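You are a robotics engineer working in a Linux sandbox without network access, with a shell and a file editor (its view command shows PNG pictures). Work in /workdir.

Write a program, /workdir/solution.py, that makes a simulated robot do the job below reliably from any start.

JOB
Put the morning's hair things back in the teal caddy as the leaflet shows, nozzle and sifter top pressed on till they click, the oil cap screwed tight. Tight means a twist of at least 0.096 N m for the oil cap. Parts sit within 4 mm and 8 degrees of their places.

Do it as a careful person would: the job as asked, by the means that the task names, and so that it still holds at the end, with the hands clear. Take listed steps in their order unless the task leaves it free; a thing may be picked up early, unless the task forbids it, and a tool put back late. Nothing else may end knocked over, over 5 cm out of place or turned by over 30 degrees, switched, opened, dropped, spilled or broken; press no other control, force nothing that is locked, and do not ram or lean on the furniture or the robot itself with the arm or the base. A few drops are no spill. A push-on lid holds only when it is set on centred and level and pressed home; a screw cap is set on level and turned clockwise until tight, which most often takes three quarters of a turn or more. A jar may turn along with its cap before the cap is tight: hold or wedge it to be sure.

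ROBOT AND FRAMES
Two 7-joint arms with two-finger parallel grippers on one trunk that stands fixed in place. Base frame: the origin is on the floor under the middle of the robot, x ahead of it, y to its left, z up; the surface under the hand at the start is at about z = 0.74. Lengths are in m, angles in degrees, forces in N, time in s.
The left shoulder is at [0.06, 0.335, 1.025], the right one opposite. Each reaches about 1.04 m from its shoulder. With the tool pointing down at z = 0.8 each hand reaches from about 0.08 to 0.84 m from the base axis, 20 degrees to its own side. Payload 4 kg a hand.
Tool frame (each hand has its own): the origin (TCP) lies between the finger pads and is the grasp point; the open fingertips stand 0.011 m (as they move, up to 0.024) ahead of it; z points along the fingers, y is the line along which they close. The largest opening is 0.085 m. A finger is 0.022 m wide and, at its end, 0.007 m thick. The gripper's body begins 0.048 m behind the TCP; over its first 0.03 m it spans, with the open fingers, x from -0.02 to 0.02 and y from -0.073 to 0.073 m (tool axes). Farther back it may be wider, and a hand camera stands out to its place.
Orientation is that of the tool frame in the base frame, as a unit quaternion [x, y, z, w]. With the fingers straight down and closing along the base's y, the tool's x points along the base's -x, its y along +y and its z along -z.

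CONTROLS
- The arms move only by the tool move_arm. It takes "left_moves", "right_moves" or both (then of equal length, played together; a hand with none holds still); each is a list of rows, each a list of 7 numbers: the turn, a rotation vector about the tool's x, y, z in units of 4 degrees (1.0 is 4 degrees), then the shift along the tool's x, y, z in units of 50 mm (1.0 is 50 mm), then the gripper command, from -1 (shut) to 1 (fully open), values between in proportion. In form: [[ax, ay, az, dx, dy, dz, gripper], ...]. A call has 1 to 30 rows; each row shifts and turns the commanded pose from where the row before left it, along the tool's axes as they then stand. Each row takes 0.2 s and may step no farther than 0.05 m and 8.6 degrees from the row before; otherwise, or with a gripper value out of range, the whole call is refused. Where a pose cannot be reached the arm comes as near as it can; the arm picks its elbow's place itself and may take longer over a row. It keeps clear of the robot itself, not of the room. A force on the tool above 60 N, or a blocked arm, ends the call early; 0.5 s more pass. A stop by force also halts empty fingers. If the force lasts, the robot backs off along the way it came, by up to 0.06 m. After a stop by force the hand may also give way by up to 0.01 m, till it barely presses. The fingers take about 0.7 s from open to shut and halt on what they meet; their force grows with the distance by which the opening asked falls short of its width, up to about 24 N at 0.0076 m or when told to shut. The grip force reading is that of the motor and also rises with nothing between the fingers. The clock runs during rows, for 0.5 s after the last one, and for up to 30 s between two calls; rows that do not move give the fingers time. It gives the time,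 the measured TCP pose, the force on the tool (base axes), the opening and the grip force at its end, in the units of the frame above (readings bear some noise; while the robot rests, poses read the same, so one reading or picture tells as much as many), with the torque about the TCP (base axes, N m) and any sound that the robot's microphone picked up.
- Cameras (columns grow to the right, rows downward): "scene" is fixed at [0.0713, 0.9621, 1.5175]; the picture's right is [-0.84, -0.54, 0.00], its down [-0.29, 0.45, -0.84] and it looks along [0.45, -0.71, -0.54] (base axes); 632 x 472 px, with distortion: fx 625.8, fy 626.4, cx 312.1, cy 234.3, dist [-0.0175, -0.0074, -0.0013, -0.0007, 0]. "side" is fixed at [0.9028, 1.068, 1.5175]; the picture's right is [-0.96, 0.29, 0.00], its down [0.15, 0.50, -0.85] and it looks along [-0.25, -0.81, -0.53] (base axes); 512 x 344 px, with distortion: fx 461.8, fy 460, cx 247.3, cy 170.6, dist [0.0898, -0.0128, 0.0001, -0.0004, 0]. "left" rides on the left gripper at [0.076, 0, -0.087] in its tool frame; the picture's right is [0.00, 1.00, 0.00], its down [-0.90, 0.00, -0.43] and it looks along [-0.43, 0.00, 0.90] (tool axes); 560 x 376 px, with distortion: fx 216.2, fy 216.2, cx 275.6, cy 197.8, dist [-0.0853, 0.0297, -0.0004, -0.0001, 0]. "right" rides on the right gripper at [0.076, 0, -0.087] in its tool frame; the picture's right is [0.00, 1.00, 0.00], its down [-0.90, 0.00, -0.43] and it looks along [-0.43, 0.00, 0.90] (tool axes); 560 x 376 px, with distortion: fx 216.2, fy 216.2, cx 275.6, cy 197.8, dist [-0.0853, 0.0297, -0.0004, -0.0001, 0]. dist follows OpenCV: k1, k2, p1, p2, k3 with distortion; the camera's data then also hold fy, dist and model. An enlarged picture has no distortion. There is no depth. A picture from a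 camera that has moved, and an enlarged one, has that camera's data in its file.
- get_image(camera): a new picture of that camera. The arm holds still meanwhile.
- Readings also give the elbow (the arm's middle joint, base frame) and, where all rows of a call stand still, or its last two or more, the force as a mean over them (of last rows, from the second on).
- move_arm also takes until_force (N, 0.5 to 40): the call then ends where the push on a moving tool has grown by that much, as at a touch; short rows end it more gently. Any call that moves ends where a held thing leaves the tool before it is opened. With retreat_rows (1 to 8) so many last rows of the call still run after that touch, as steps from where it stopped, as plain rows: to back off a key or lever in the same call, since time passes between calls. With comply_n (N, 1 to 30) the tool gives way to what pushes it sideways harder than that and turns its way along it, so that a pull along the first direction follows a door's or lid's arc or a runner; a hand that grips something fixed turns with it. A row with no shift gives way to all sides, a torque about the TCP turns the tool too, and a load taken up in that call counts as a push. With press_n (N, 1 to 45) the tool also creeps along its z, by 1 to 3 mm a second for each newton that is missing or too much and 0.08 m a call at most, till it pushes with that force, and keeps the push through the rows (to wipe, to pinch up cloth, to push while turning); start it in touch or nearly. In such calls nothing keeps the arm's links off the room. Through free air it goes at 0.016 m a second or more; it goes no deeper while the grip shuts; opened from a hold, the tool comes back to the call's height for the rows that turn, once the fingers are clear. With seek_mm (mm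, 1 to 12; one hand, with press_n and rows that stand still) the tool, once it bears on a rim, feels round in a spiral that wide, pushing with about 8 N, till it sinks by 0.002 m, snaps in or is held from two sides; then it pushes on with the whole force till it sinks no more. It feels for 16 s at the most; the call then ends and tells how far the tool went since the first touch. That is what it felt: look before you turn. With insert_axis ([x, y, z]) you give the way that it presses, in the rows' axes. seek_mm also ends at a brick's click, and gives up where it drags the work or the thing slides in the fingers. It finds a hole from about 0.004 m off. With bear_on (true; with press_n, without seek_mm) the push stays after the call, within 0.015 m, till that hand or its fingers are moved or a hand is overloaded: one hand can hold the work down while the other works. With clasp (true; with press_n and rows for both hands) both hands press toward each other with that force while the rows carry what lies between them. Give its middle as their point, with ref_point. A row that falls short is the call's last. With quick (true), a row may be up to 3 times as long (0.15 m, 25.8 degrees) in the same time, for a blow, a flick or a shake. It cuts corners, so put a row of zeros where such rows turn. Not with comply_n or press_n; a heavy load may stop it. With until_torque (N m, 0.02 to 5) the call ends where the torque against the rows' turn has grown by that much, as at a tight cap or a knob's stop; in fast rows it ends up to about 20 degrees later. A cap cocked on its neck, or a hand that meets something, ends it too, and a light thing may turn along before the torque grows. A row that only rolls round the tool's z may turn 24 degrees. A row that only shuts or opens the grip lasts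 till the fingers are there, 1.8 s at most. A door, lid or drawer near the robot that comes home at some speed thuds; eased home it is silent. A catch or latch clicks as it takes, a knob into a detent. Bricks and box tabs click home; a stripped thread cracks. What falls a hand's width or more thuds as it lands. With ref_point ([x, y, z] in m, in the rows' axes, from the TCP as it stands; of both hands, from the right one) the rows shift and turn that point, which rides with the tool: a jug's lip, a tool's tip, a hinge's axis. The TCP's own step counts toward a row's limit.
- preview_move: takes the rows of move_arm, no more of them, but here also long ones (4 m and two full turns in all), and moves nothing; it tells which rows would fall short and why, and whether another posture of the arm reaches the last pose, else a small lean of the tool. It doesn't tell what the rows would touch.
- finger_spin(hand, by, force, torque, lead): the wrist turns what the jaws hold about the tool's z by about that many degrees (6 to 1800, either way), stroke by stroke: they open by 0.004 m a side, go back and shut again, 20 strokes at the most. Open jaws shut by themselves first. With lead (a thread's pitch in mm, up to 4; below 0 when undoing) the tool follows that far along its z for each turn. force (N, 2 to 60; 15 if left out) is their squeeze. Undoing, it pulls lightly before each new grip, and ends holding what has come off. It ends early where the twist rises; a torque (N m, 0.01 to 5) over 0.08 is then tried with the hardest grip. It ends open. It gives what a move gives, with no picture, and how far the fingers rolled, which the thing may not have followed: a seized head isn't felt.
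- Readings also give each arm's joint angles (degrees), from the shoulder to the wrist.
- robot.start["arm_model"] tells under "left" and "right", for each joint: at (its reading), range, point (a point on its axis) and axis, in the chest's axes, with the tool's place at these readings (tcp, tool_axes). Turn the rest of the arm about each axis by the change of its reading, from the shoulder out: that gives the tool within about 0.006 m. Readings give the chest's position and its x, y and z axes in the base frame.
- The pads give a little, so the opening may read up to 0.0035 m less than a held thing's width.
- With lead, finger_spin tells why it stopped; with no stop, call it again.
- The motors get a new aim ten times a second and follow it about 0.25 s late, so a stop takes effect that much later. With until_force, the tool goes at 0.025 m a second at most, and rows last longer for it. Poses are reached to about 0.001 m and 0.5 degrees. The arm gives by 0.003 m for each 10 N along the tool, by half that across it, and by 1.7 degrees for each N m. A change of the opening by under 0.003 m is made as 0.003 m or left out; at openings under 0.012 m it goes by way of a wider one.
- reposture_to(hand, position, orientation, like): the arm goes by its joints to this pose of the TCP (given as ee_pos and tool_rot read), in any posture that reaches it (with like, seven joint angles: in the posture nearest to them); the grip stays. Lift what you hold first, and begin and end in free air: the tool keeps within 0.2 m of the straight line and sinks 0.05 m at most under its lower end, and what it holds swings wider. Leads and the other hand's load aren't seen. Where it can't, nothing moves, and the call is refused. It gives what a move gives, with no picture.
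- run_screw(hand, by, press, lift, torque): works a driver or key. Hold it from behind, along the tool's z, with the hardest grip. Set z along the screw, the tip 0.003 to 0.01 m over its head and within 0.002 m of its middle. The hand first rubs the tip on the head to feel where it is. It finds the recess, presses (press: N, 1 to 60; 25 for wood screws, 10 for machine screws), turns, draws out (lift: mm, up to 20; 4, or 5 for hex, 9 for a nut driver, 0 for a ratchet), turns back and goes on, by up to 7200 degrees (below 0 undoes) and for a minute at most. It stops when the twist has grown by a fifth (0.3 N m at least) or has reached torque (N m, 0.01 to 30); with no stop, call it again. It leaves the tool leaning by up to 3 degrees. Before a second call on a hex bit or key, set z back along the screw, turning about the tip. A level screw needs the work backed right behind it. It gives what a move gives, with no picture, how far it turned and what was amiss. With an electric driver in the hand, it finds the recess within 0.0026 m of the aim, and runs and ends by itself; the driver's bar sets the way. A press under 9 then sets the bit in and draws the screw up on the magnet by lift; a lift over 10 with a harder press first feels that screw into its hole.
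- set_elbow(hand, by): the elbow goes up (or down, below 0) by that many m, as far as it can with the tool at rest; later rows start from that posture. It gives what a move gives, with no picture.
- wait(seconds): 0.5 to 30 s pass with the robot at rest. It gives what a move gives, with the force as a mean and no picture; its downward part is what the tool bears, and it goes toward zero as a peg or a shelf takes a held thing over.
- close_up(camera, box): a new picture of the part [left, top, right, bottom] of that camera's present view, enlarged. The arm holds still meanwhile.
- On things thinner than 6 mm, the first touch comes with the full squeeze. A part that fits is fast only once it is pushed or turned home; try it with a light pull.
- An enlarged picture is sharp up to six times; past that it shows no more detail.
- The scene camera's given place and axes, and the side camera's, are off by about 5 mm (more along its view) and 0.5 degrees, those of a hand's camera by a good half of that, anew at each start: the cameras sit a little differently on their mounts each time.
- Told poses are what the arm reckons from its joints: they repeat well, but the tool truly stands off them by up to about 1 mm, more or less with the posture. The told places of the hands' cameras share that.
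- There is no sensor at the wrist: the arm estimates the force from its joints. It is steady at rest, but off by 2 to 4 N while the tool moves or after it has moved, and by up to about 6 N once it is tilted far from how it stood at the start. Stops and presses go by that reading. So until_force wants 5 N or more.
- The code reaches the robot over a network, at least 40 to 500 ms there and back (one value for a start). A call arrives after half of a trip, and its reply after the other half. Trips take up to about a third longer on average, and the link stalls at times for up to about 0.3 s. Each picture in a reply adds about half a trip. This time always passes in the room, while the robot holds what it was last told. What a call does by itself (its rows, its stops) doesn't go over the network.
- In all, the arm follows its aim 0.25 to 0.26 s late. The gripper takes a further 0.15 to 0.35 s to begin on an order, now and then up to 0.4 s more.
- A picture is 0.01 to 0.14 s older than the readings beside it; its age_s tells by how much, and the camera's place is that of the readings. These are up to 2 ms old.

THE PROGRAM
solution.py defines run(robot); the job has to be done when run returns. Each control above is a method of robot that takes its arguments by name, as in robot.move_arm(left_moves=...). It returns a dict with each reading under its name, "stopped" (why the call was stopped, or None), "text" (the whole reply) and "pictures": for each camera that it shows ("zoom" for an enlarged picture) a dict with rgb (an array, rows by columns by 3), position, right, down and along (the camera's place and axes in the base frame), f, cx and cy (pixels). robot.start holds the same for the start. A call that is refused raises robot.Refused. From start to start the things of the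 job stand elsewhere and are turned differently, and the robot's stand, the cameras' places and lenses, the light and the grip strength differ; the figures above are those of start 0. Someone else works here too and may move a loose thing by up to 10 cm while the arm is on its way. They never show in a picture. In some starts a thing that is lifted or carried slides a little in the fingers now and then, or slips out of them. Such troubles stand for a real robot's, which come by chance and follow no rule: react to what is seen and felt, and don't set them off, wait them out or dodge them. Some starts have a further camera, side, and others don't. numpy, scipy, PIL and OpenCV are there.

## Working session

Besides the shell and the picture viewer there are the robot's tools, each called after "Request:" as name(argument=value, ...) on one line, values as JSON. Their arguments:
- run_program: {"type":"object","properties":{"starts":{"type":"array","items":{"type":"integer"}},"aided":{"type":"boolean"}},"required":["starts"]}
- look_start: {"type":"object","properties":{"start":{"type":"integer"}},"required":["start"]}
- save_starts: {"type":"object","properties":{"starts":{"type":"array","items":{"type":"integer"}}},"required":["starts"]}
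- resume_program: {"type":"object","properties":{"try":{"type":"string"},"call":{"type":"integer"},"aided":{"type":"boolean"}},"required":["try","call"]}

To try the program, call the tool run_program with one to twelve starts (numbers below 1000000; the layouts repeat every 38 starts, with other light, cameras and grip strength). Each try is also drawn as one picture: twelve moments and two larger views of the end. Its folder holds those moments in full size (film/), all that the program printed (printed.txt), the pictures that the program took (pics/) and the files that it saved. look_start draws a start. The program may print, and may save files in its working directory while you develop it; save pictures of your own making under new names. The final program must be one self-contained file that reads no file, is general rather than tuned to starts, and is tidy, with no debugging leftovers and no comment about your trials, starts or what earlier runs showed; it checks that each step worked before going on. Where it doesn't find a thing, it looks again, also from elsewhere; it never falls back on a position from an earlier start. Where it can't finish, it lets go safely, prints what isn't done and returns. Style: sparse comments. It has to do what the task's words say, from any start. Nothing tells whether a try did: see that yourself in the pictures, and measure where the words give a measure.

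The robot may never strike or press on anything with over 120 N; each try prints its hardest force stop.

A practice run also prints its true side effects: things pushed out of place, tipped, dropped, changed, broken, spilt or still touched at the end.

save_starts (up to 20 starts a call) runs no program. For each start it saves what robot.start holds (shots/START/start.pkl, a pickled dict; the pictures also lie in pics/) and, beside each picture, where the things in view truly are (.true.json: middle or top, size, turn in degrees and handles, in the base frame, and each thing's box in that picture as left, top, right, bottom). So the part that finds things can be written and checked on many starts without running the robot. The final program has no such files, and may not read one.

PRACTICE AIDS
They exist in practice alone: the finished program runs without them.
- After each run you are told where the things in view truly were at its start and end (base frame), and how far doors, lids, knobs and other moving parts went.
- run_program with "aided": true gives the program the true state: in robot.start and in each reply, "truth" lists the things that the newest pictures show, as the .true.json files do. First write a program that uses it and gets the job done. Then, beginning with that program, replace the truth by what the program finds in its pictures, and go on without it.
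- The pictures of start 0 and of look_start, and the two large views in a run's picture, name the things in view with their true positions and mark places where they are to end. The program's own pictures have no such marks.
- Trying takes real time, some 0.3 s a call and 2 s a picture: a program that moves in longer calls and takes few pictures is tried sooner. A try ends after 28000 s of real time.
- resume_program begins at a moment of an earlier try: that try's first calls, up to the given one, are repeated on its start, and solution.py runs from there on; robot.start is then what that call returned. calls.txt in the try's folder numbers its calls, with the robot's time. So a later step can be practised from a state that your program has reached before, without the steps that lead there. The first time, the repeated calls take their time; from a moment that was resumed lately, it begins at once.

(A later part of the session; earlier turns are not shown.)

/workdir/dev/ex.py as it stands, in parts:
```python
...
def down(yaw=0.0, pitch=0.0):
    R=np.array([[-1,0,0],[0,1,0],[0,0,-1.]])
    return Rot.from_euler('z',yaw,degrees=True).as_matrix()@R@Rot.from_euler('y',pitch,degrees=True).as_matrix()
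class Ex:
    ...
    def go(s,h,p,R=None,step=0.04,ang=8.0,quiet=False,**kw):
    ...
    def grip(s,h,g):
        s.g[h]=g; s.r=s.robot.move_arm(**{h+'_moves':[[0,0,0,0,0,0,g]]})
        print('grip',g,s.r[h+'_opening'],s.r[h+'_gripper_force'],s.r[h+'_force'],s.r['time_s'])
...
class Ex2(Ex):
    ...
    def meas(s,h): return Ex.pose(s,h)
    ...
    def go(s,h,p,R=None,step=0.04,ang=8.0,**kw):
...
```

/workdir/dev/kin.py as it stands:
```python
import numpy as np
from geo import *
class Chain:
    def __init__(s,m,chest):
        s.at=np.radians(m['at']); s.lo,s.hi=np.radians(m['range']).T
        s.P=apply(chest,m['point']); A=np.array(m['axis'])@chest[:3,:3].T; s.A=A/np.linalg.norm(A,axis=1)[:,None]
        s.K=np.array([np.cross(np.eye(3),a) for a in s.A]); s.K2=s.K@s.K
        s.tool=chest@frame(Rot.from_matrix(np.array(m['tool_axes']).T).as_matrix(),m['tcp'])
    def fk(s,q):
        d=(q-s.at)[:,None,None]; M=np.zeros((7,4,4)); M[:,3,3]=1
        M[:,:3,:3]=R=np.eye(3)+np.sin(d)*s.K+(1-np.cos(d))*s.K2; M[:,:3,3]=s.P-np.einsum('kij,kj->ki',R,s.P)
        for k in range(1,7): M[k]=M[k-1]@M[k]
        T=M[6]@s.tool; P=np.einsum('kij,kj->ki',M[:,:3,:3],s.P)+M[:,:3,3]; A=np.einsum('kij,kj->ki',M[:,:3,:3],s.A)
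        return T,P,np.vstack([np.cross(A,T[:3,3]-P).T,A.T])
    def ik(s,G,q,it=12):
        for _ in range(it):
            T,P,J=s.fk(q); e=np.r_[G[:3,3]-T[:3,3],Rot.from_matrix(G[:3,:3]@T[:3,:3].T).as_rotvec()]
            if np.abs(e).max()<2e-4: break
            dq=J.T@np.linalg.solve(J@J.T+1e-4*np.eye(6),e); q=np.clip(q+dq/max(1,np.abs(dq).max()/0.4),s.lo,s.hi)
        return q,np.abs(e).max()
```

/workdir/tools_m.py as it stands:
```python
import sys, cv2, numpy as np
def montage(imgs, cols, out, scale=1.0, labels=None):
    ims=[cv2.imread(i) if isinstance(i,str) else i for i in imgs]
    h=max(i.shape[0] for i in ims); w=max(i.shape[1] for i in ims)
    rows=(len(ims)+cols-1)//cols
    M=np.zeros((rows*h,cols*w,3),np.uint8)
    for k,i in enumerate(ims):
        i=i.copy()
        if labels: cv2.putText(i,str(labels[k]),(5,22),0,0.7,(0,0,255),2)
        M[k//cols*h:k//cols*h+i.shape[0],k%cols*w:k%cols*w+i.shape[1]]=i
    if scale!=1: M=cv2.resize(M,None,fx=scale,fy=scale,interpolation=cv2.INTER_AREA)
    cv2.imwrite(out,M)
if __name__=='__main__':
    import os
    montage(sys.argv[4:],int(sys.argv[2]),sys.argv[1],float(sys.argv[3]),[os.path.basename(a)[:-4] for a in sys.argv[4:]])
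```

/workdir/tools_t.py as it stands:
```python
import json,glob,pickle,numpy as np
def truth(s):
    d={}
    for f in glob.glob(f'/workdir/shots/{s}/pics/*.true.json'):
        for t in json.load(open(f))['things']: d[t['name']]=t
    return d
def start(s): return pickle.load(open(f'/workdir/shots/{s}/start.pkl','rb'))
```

Request:
resume_program(try="008_start31", call=50, aided=true)

```text
start 31: the program ran to its end; ended at 150 s after 44 calls; force stops 0; side effects: hc oil cap is still touched; picture: runs/009_start31/film.png
truly, at the start (base frame, m): hair care caddy middle [0.437, 0.137, 0.774], turned 89.0 degrees; coconut oil bottle middle [0.61, 0.206, 0.794], turned -78.0 degrees; powder shaker middle [0.604, -0.028, 0.798], turned 153.0 degrees; hair band jar middle [0.667, 0.068, 0.769], turned 64.0 degrees; small hairbrush middle [0.587, -0.184, 0.752], turned -80.0 degrees; wide-tooth comb middle [0.528, 0.43, 0.759], turned -100.0 degrees; dripper nozzle middle [0.547, 0.109, 0.754], turned -153.0 degrees; oil cap middle [0.555, 0.281, 0.762], turned -165.0 degrees; sifter top middle [0.462, -0.082, 0.75], turned 62.0 degrees; wooden rest middle [0.523, 0.408, 0.748], turned -100.0 degrees
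truly, at the end (base frame, m): hair care caddy middle [0.437, 0.137, 0.774], turned 89.0 degrees; coconut oil bottle middle [0.466, 0.055, 0.808], turned -92.0 degrees; powder shaker middle [0.604, -0.028, 0.798], turned 153.0 degrees; hair band jar middle [0.667, 0.068, 0.769], turned 64.0 degrees; small hairbrush middle [0.587, -0.184, 0.752], turned -80.0 degrees; wide-tooth comb middle [0.528, 0.43, 0.759], turned -100.0 degrees; dripper nozzle middle [0.467, 0.055, 0.87], turned -153.0 degrees; oil cap middle [0.467, 0.055, 0.868], turned 15.0 degrees; sifter top middle [0.462, -0.082, 0.75], turned 62.0 degrees; wooden rest middle [0.523, 0.408, 0.748], turned -100.0 degrees; caddy leaflet middle [0.869, 0.028, 0.873], turned -88.0 degrees
4 [-0.17, 0.21, 0.04] [2.1, -2.0, 4.8] [ -0.1  -0.2 -84.3] []
90 [-0.18, 0.12, 0.01] [1.2, -2.4, 3.7] [  0.2  -0.3 -90. ] []
  TRUE hair care caddy [0.437, 0.137, 0.774] 89.0 0 [0.74, 0.809]
  TRUE coconut oil bottle [0.467, 0.055, 0.808] -92.0 0 [0.754, 0.862]
  TRUE oil cap [0.467, 0.055, 0.869] 106.0 0 [0.847, 0.892]
  TRUE caddy leaflet [0.869, 0.028, 0.873] -88.0 0 [0.74, 1.005]
96 [-0.14, 0.09, 0.04] [0.9, -2.2, 3.3] [  0.2  -0.1 -96.2] []
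102 [-0.19, 0.05, 0.05] [2.1, -3.6, 3.6] [ 1.000e-01 -2.000e-01 -1.018e+02] []
108 [-0.43, 0.04, 0.07] [2.4, -2.6, 3.3] [ 1.000e-01 -2.000e-01 -1.081e+02] []
114 [-0.21, 0.0, 0.09] [0.8, -2.2, 3.5] [  -0.2   -0.2 -114. ] []
120 [-0.27, 0.03, 0.01] [1.5, -1.5, 3.1] [-1.000e-01 -4.000e-01 -1.201e+02] []
  TRUE hair care caddy [0.437, 0.137, 0.774] 89.0 0 [0.74, 0.809]
  TRUE coconut oil bottle [0.467, 0.055, 0.808] -92.0 1 [0.754, 0.862]
  TRUE oil cap [0.467, 0.055, 0.869] 76.0 1 [0.846, 0.891]
  TRUE caddy leaflet [0.869, 0.028, 0.873] -88.0 0 [0.74, 1.005]
126 [-0.39, -0.05, 0.01] [0.5, -2.1, 3.6] [   0.2   -0.2 -126. ] []
132 [-0.3, 0.15, 0.03] [1.4, -2.4, 2.8] [-1.000e-01 -3.000e-01 -1.322e+02] []
138 [-0.33, 0.09, 0.02] [0.6, -2.4, 3.9] [-1.000e-01 -3.000e-01 -1.381e+02] []
144 [-0.31, 0.1, -0.06] [0.9, -2.3, 3.8] [   0.2   -0.4 -144. ] []
150 [-0.32, 0.27, 0.0] [0.2, -2.4, 3.7] [   0.2   -0.4 -150.2] []
  TRUE hair care caddy [0.437, 0.137, 0.774] 89.0 0 [0.74, 0.809]
  TRUE coconut oil bottle [0.466, 0.055, 0.808] -92.0 0 [0.754, 0.862]
  TRUE oil cap [0.467, 0.055, 0.869] 45.0 0 [0.846, 0.891]
  TRUE caddy leaflet [0.869, 0.028, 0.873] -88.0 0 [0.74, 1.005]
156 [-0.41, 0.25, 0.07] [1.3, -1.4, 2.7] [-1.000e-01 -5.000e-01 -1.561e+02] []
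162 [-0.1, 0.18, 0.14] [0.8, -2.8, 5.4] [   0.    -0.5 -162.1] []
168 [-0.26, 0.19, 0.07] [1.5, -1.8, 5.6] [  -0.    -0.7 -167.9] []
174 [-0.42, 0.05, 0.09] [-0.5, -1.5, 6.1] [  -0.2   -0.7 -174. ] []
180 [-0.21, 0.03, 0.06] [-1.3, -2.1, 5.4] [ -0.2   0.6 179.7] []
  TRUE hair care caddy [0.437, 0.137, 0.774] 89.0 0 [0.74, 0.809]
  TRUE coconut oil bottle [0.466, 0.055, 0.808] -92.0 0 [0.754, 0.862]
  TRUE oil cap [0.467, 0.055, 0.868] 15.0 0 [0.846, 0.891]
  TRUE caddy leaflet [0.869, 0.028, 0.873] -88.0 0 [0.74, 1.005]
  TRUE hair care caddy [0.437, 0.137, 0.774] 89.0 0 [0.74, 0.809]
  TRUE coconut oil bottle [0.466, 0.055, 0.808] -92.0 0 [0.754, 0.862]
  TRUE oil cap [0.467, 0.055, 0.868] 15.0 0 [0.846, 0.891]
  TRUE caddy leaflet [0.869, 0.028, 0.873] -88.0 0 [0.74, 1.005]
```

```bash
cd /workdir && cut -c1-330 runs/009_start31/printed.txt | head -24; cat > solution.py <<'EOF'
import sys; sys.path[:0]=['/workdir/dev','/workdir']
from ex import *
from tools_t import truth,start
def tip(w): return (24-(57.15-np.sqrt(57.15**2-(w/2-6)**2)))/1000
def txt(r): return [l for l in r['text'].split('\n') if not l.startswith(('left_e','left_t','left_j','right_','chest','left joints','right joints'))]
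def run(robot):
    E=Ex2(robot,start(31)['arm_model']); t=truth(31); h='left'
    def g(w): E.grip(h,max(-1,min(1,w/42.5-1)))
    def tr(*names):
        r=robot.get_image(camera='side')
        print([(x['name'][-6:],x['centre'],x['yaw']) for x in r['truth'] if any(n in x['name'] for n in names)])
    E.r=robot.wait(seconds=0.5)
    q=np.array([0.4666,0.055,0.8850])
    g(52); E.go(h,q,down(60)); E.go(h,q,down(150)); g(0)
    for k in range(30):
        E.r=robot.move_arm(left_moves=[[0,0,1.5,0,0,0.001,-1]]+[[0,0,0,0,0,0,-1]]*3); print(k*6+6,E.r['left_wrist_torque'],E.r['left_mean force'],np.degrees(Rot.from_matrix(E.meas(h)[1]@down(150).T).as_rotvec())[2].round(1),[l for l in txt(E.r) if 'heard' in l or 'stop' in l])
        if k%3==2: tr('cap','bottle','care')
    tr('cap','bottle','care')
EOF
```

```text
elbow right [ 0.4322 -0.1576  1.0597] err [-0.1  0.1 -0.1] [0. 0. 0.] q [3.9, 16.3, -28.0, 86.9, 7.7, 78.7, 147.6] F [-0.4, -0.5, -1.0] M [0.06, -0.06, -0.05] open 0.0853 None t 115.5 ['right hand out of reach, approached as far as the arm can: row 1']
elbow right [ 0.4322 -0.1576  1.0597] err [0. 0. 0.] [0. 0. 0.] q [3.8, 16.2, -28.0, 86.9, 7.7, 78.7, 147.6] F [-0.3, -0.5, -1.0] M [0.06, -0.06, -0.04] open 0.0853 None t 116.5 ['right hand out of reach, approached as far as the arm can: row 1']
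elbow left [0.4655 0.0547 0.9619] err [-0.1 -0.1 -0.9] [ 0.12  0.11 -0.12] q [27.7, 29.1, -9.6, 84.3, 4.7, 67.0, 143.0] F [1.4, -0.6, 1.3] M [0.08, 0.31, 0.07] open 0.0515 None t 118.5 ['left hand out of reach, approached as far as the arm can: row 1']
grip 0.22352941176470598 0.0515 0.2 [1.3, -0.6, 1.3] 119.3
go left [0.4666 0.055  0.9569] err [ 0.2  0.3 -1.8] [0.06 0.22 0.2 ] q [50.4, 30.3, 26.3, 85.6, -14.0, 67.6, 8.0] F [0.5, 0.1, -0.2] M [-0.02, 0.11, 0.05] open 0.0515 None t 123.7 []
go left [0.4666 0.055  0.8869] err [ 0.8  0.6 -1.8] [ 0.17  0.19 -0.02] q [49.9, 35.2, 25.6, 91.6, -17.2, 57.4, 11.0] F [-0.2, -0.2, 1.2] M [0.02, 0.11, -0.02] open 0.0515 None t 124.6 []
grip -1 0.0289 36.6 [-0.5, -0.5, 1.4] 126.0
6 [0.05, 0.3, 0.05] [0.8, -1.1, 1.2] [ 0.2  0.2 -6.4] []
12 [-0.07, 0.2, 0.12] [0.2, -0.3, 1.0] [  0.1   0.2 -12.1] []
18 [-0.1, 0.07, 0.15] [-0.4, 0.2, 1.7] [  0.    0.1 -18. ] []
24 [-0.04, 0.26, 0.09] [1.1, -0.2, 0.9] [  0.1  -0.  -24.3] []
30 [-0.01, 0.36, 0.08] [1.1, -0.1, 1.3] [  0.1  -0.  -30. ] []
  TRUE hair care caddy [0.437, 0.137, 0.774] 89.0 0 [0.74, 0.809]
  TRUE coconut oil bottle [0.467, 0.055, 0.808] -93.0 1 [0.754, 0.862]
  TRUE oil cap [0.467, 0.056, 0.87] 166.0 1 [0.847, 0.892]
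  TRUE caddy leaflet [0.869, 0.028, 0.873] -88.0 0 [0.74, 1.005]
36 [-0.25, 0.29, 0.14] [0.7, 1.2, 0.8] [  0.2  -0.1 -36.1] []
42 [-0.13, 0.18, 0.05] [0.2, -0.2, 2.4] [  0.3   0.1 -42. ] []
48 [0.03, 0.11, -0.03] [-0.3, -0.4, 2.6] [  0.2  -0.1 -48. ] []
54 [-0.15, 0.02, 0.06] [0.3, -0.6, 4.4] [  0.    0.1 -54.1] []
60 [-0.12, 0.18, 0.06] [0.2, 0.0, 3.5] [  0.1  -0.1 -60. ] []
  TRUE hair care caddy [0.437, 0.137, 0.774] 89.0 0 [0.74, 0.809]
  TRUE coconut oil bottle [0.467, 0.055, 0.808] -93.0 1 [0.754, 0.862]
  TRUE oil cap [0.467, 0.055, 0.869] 136.0 1 [0.847, 0.892]
```

Request:
resume_program(try="009_start31", call=92, aided=true)

```text
start 31: the program ran to its end; ended at 203 s after 46 calls; force stops 0; side effects: hc oil cap is still touched; picture: runs/010_start31/film.png
truly, at the start (base frame, m): hair care caddy middle [0.437, 0.137, 0.774], turned 89.0 degrees; coconut oil bottle middle [0.61, 0.206, 0.794], turned -78.0 degrees; powder shaker middle [0.604, -0.028, 0.798], turned 153.0 degrees; hair band jar middle [0.667, 0.068, 0.769], turned 64.0 degrees; small hairbrush middle [0.587, -0.184, 0.752], turned -80.0 degrees; wide-tooth comb middle [0.528, 0.43, 0.759], turned -100.0 degrees; dripper nozzle middle [0.547, 0.109, 0.754], turned -153.0 degrees; oil cap middle [0.555, 0.281, 0.762], turned -165.0 degrees; sifter top middle [0.462, -0.082, 0.75], turned 62.0 degrees; wooden rest middle [0.523, 0.408, 0.748], turned -100.0 degrees
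truly, at the end (base frame, m): hair care caddy middle [0.437, 0.137, 0.774], turned 89.0 degrees; coconut oil bottle middle [0.466, 0.055, 0.808], turned -91.0 degrees; powder shaker middle [0.604, -0.028, 0.798], turned 153.0 degrees; hair band jar middle [0.667, 0.068, 0.769], turned 64.0 degrees; small hairbrush middle [0.587, -0.184, 0.752], turned -80.0 degrees; wide-tooth comb middle [0.528, 0.43, 0.759], turned -100.0 degrees; oil cap middle [0.467, 0.055, 0.867], turned -163.0 degrees; sifter top middle [0.462, -0.082, 0.75], turned 62.0 degrees; wooden rest middle [0.523, 0.408, 0.748], turned -100.0 degrees; caddy leaflet middle [0.869, 0.028, 0.873], turned -88.0 degrees
'bottle', [0.466, 0.055, 0.808], -92.0), ('il cap', [0.467, 0.056, 0.868], -20.0)]
42 [-0.07, 0.2, 0.02] [0.45, -0.75, 4.05] -41.9 []
48 [-0.14, 0.24, 0.07] [0.63, -1.36, 4.18] -47.8 []
54 [-0.11, 0.12, 0.07] [1.55, -2.11, 2.97] -54.0 []
[(' caddy', [0.437, 0.137, 0.774], 89.0), ('bottle', [0.466, 0.055, 0.808], -91.0), ('il cap', [0.467, 0.056, 0.868], -38.0)]
60 [-0.03, 0.08, -0.01] [1.42, -1.02, 4.24] -59.7 []
66 [-0.04, 0.14, 0.02] [2.11, -0.86, 3.69] -65.9 []
72 [-0.16, -0.04, 0.12] [1.49, -1.97, 3.79] -71.8 []
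[(' caddy', [0.437, 0.137, 0.774], 89.0), ('bottle', [0.466, 0.055, 0.808], -91.0), ('il cap', [0.467, 0.056, 0.868], -55.0)]
78 [-0.41, 0.08, 0.05] [1.7, -2.0, 3.76] -78.0 []
84 [-0.31, -0.04, 0.06] [1.28, -1.25, 2.75] -83.9 []
90 [-0.24, -0.01, -0.02] [2.18, -2.08, 3.0] -89.8 []
[(' caddy', [0.437, 0.137, 0.774], 89.0), ('bottle', [0.466, 0.056, 0.808], -91.0), ('il cap', [0.467, 0.056, 0.868], -74.0)]
96 [-0.34, -0.03, -0.04] [2.26, -2.7, 3.17] -96.1 []
102 [-0.27, 0.01, 0.03] [1.8, -2.72, 2.95] -102.0 []
108 [-0.34, -0.02, 0.01] [1.25, -1.85, 3.07] -108.1 []
[(' caddy', [0.437, 0.137, 0.774], 89.0), ('bottle', [0.466, 0.056, 0.808], -91.0), ('il cap', [0.467, 0.056, 0.868], -92.0)]
114 [-0.3, 0.17, 0.03] [3.21, -2.72, 2.91] -113.6 []
120 [-0.18, 0.05, 0.04] [2.52, -2.44, 3.22] -119.7 []
126 [-0.23, 0.15, 0.09] [3.52, -2.72, 2.94] -126.0 []
[(' caddy', [0.437, 0.137, 0.774], 89.0), ('bottle', [0.466, 0.055, 0.808], -91.0), ('il cap', [0.467, 0.055, 0.867], -110.0)]
132 [-0.33, 0.13, 0.02] [2.99, -2.58, 2.64] -131.7 []
138 [-0.48, 0.12, 0.04] [2.48, -3.47, 3.96] -137.9 []
144 [-0.55, -0.02, 0.09] [2.27, -2.45, 3.51] -143.9 []
[(' caddy', [0.437, 0.137, 0.774], 89.0), ('bottle', [0.466, 0.055, 0.808], -91.0), ('il cap', [0.467, 0.055, 0.867], -128.0)]
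150 [-0.49, 0.19, -0.07] [3.52, -3.0, 3.13] -149.9 []
156 [-0.32, -0.01, -0.03] [1.54, -3.81, 2.36] -155.8 []
162 [-0.4, -0.06, 0.07] [0.81, -2.47, 4.67] -161.6 []
[(' caddy', [0.437, 0.137, 0.774], 89.0), ('bottle', [0.466, 0.055, 0.808], -91.0), ('il cap', [0.467, 0.055, 0.867], -145.0)]
168 [-0.37, 0.02, 0.14] [1.29, -3.77, 4.84] -167.6 []
174 [-0.49, 0.1, 0.24] [1.28, -2.81, 4.7] -173.7 []
180 [-0.62, 0.09, 0.15] [1.23, -2.31, 4.92] -179.7 []
[(' caddy', [0.437, 0.137, 0.774], 89.0), ('bottle', [0.466, 0.055, 0.808], -91.0), ('il cap', [0.467, 0.055, 0.867], -163.0)]
[(' caddy', [0.437, 0.137, 0.774], 89.0), ('bottle', [0.466, 0.055, 0.808], -91.0), ('il cap', [0.467, 0.055, 0.867], -163.0)]
```

```bash
cd /workdir && tail -3 runs/010_start31/calls.txt; cat > solution.py <<'EOF'
import sys; sys.path[:0]=['/workdir/dev','/workdir']
from ex import *
from tools_t import truth,start
def txt(r): return [l for l in r['text'].split('\n') if not l.startswith(('left_e','left_t','left_j','right_','chest','left joints','right joints'))]
def run(robot):
    E=Ex2(robot,start(31)['arm_model']); t=truth(31); h='left'
    def g(w): E.grip(h,max(-1,min(1,w/42.5-1)))
    def tr(*names):
        r=robot.get_image(camera='side')
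        return [(x['name'][-6:],x['centre'][2],x['yaw']) for x in r['truth'] if any(n in x['name'] for n in names)]
    E.r=robot.wait(seconds=0.5); print(txt(E.r))
    q=np.array([0.4666,0.0555,0.8835])
    g(52); E.go(h,q,down(60)); E.go(h,q,down(150)); g(0)
    print([robot.wait(seconds=0.5)['left_wrist_torque'][2] for k in range(12)])
    for k in range(16):
        E.r=robot.move_arm(left_moves=[[0,0,1,0,0,0.0,-1]]); print(k*4+4,np.round(np.mean([robot.wait(seconds=0.5)['left_wrist_torque'][2] for k in range(6)]),2),np.degrees(Rot.from_matrix(E.meas(h)[1]@down(150).T).as_rotvec())[2].round(1),[l for l in txt(E.r) if 'heard' in l or 'stop' in l],tr('cap','bottle','care'))
EOF
```

```text
136 202.5 s move_arm
137 202.5 s get_image
138 202.6 s get_image
```

Request:
resume_program(try="010_start31", call=138, aided=true)

```text
start 31: the program ran to its end; ended at 342 s after 145 calls; force stops 0; side effects: hc oil cap is still touched; picture: runs/011_start31/film.png
truly, at the start (base frame, m): hair care caddy middle [0.437, 0.137, 0.774], turned 89.0 degrees; coconut oil bottle middle [0.61, 0.206, 0.794], turned -78.0 degrees; powder shaker middle [0.604, -0.028, 0.798], turned 153.0 degrees; hair band jar middle [0.667, 0.068, 0.769], turned 64.0 degrees; small hairbrush middle [0.587, -0.184, 0.752], turned -80.0 degrees; wide-tooth comb middle [0.528, 0.43, 0.759], turned -100.0 degrees; dripper nozzle middle [0.547, 0.109, 0.754], turned -153.0 degrees; oil cap middle [0.555, 0.281, 0.762], turned -165.0 degrees; sifter top middle [0.462, -0.082, 0.75], turned 62.0 degrees; wooden rest middle [0.523, 0.408, 0.748], turned -100.0 degrees
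truly, at the end (base frame, m): hair care caddy middle [0.437, 0.138, 0.774], turned 89.0 degrees; coconut oil bottle middle [0.466, 0.055, 0.808], turned -94.0 degrees; powder shaker middle [0.604, -0.028, 0.798], turned 153.0 degrees; hair band jar middle [0.667, 0.068, 0.769], turned 64.0 degrees; small hairbrush middle [0.587, -0.184, 0.752], turned -80.0 degrees; wide-tooth comb middle [0.528, 0.43, 0.759], turned -100.0 degrees; oil cap middle [0.466, 0.055, 0.867], turned -167.0 degrees; sifter top middle [0.462, -0.082, 0.75], turned 62.0 degrees; wooden rest middle [0.523, 0.408, 0.748], turned -100.0 degrees; caddy leaflet middle [0.869, 0.028, 0.873], turned -88.0 degrees
['time_s: 203.8', 'left_force: [1.1, -2.2, 5.0]', 'left_mean force: [1.16, -2.27, 5.01]', 'left_wrist_torque: [-0.61, 0.09, 0.13]', 'left_opening: 0.0289', 'left_gripper_force: 36.7']
grip 0.22352941176470598 0.0515 0.0 [1.1, 0.2, 1.3] 205.6
go left [0.4666 0.0555 0.8835] err [-0.3  1.9 -1.8] [ 0.95  0.42 -0.1 ] q [34.7, 34.3, 1.0, 91.0, -0.1, 55.6, 86.3] F [0.5, -0.6, 0.8] M [0.08, 0.17, -0.02] open 0.0515 None t 208.5 []
go left [0.4666 0.0555 0.8835] err [-0.2  2.1 -1.2] [ 0.62  0.55 -0.16] q [49.1, 35.4, 24.1, 91.6, -15.9, 57.3, 10.1] F [0.5, 0.6, 1.3] M [-0.12, 0.12, -0.05] open 0.0515 None t 211.5 []
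grip -1 0.0289 36.9 [0.1, -2.2, 2.1] 213.4
[0.03, 0.04, 0.03, 0.03, 0.04, 0.03, 0.03, 0.03, 0.02, 0.03, 0.04, 0.04]
4 0.44 -3.5 [] [(' caddy', 0.774, 89.0), ('bottle', 0.808, -93.0), ('il cap', 0.867, -166.0)]
8 0.69 -7.1 [] [(' caddy', 0.774, 89.0), ('bottle', 0.808, -93.0), ('il cap', 0.867, -167.0)]
12 0.6 -11.4 [] [(' caddy', 0.774, 89.0), ('bottle', 0.808, -93.0), ('il cap', 0.867, -167.0)]
16 0.46 -15.4 [] [(' caddy', 0.774, 89.0), ('bottle', 0.808, -93.0), ('il cap', 0.867, -167.0)]
20 0.43 -19.5 [] [(' caddy', 0.774, 89.0), ('bottle', 0.808, -93.0), ('il cap', 0.867, -167.0)]
24 0.37 -23.7 [] [(' caddy', 0.774, 89.0), ('bottle', 0.808, -93.0), ('il cap', 0.867, -167.0)]
28 0.2 -28.0 [] [(' caddy', 0.774, 89.0), ('bottle', 0.808, -93.0), ('il cap', 0.867, -167.0)]
32 0.5 -31.3 [] [(' caddy', 0.774, 89.0), ('bottle', 0.808, -93.0), ('il cap', 0.867, -167.0)]
36 0.66 -35.1 [] [(' caddy', 0.774, 89.0), ('bottle', 0.808, -94.0), ('il cap', 0.867, -167.0)]
40 0.53 -39.1 [] [(' caddy', 0.774, 89.0), ('bottle', 0.808, -93.0), ('il cap', 0.867, -167.0)]
44 0.48 -43.3 [] [(' caddy', 0.774, 89.0), ('bottle', 0.808, -93.0), ('il cap', 0.867, -167.0)]
48 0.36 -47.5 [] [(' caddy', 0.774, 89.0), ('bottle', 0.808, -93.0), ('il cap', 0.867, -167.0)]
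52 0.27 -51.6 [] [(' caddy', 0.774, 89.0), ('bottle', 0.808, -93.0), ('il cap', 0.867, -167.0)]
56 0.2 -55.8 [] [(' caddy', 0.774, 89.0), ('bottle', 0.808, -93.0), ('il cap', 0.867, -167.0)]
60 0.47 -59.4 [] [(' caddy', 0.774, 89.0), ('bottle', 0.808, -94.0), ('il cap', 0.867, -167.0)]
64 0.66 -63.1 [] [(' caddy', 0.774, 89.0), ('bottle', 0.808, -94.0), ('il cap', 0.867, -167.0)]
```

```bash
cd /workdir
python3 -c "
import pickle,cv2
from tools_m import montage
L=pickle.load(open('runs/007_start2/log.pkl','rb'))
montage([L[i]['rgb'][...,::-1].copy() for i in (13,14,15,16,26,27,28,29,17,18,19,23)],3,'tmp/a.png',0.9)
from tools_t import *
print(sorted({k for s in range(38) for k in truth(s)}))"
```

```text
['caddy leaflet', 'coconut oil bottle', 'dripper nozzle', 'hair band jar', 'hair care caddy', 'heater lead', 'large heated roller', 'medium heated roller', 'oil cap', 'powder shaker', 'sifter top', 'small hairbrush', 'small heated roller', 'wide-tooth comb', 'wooden rest']
```

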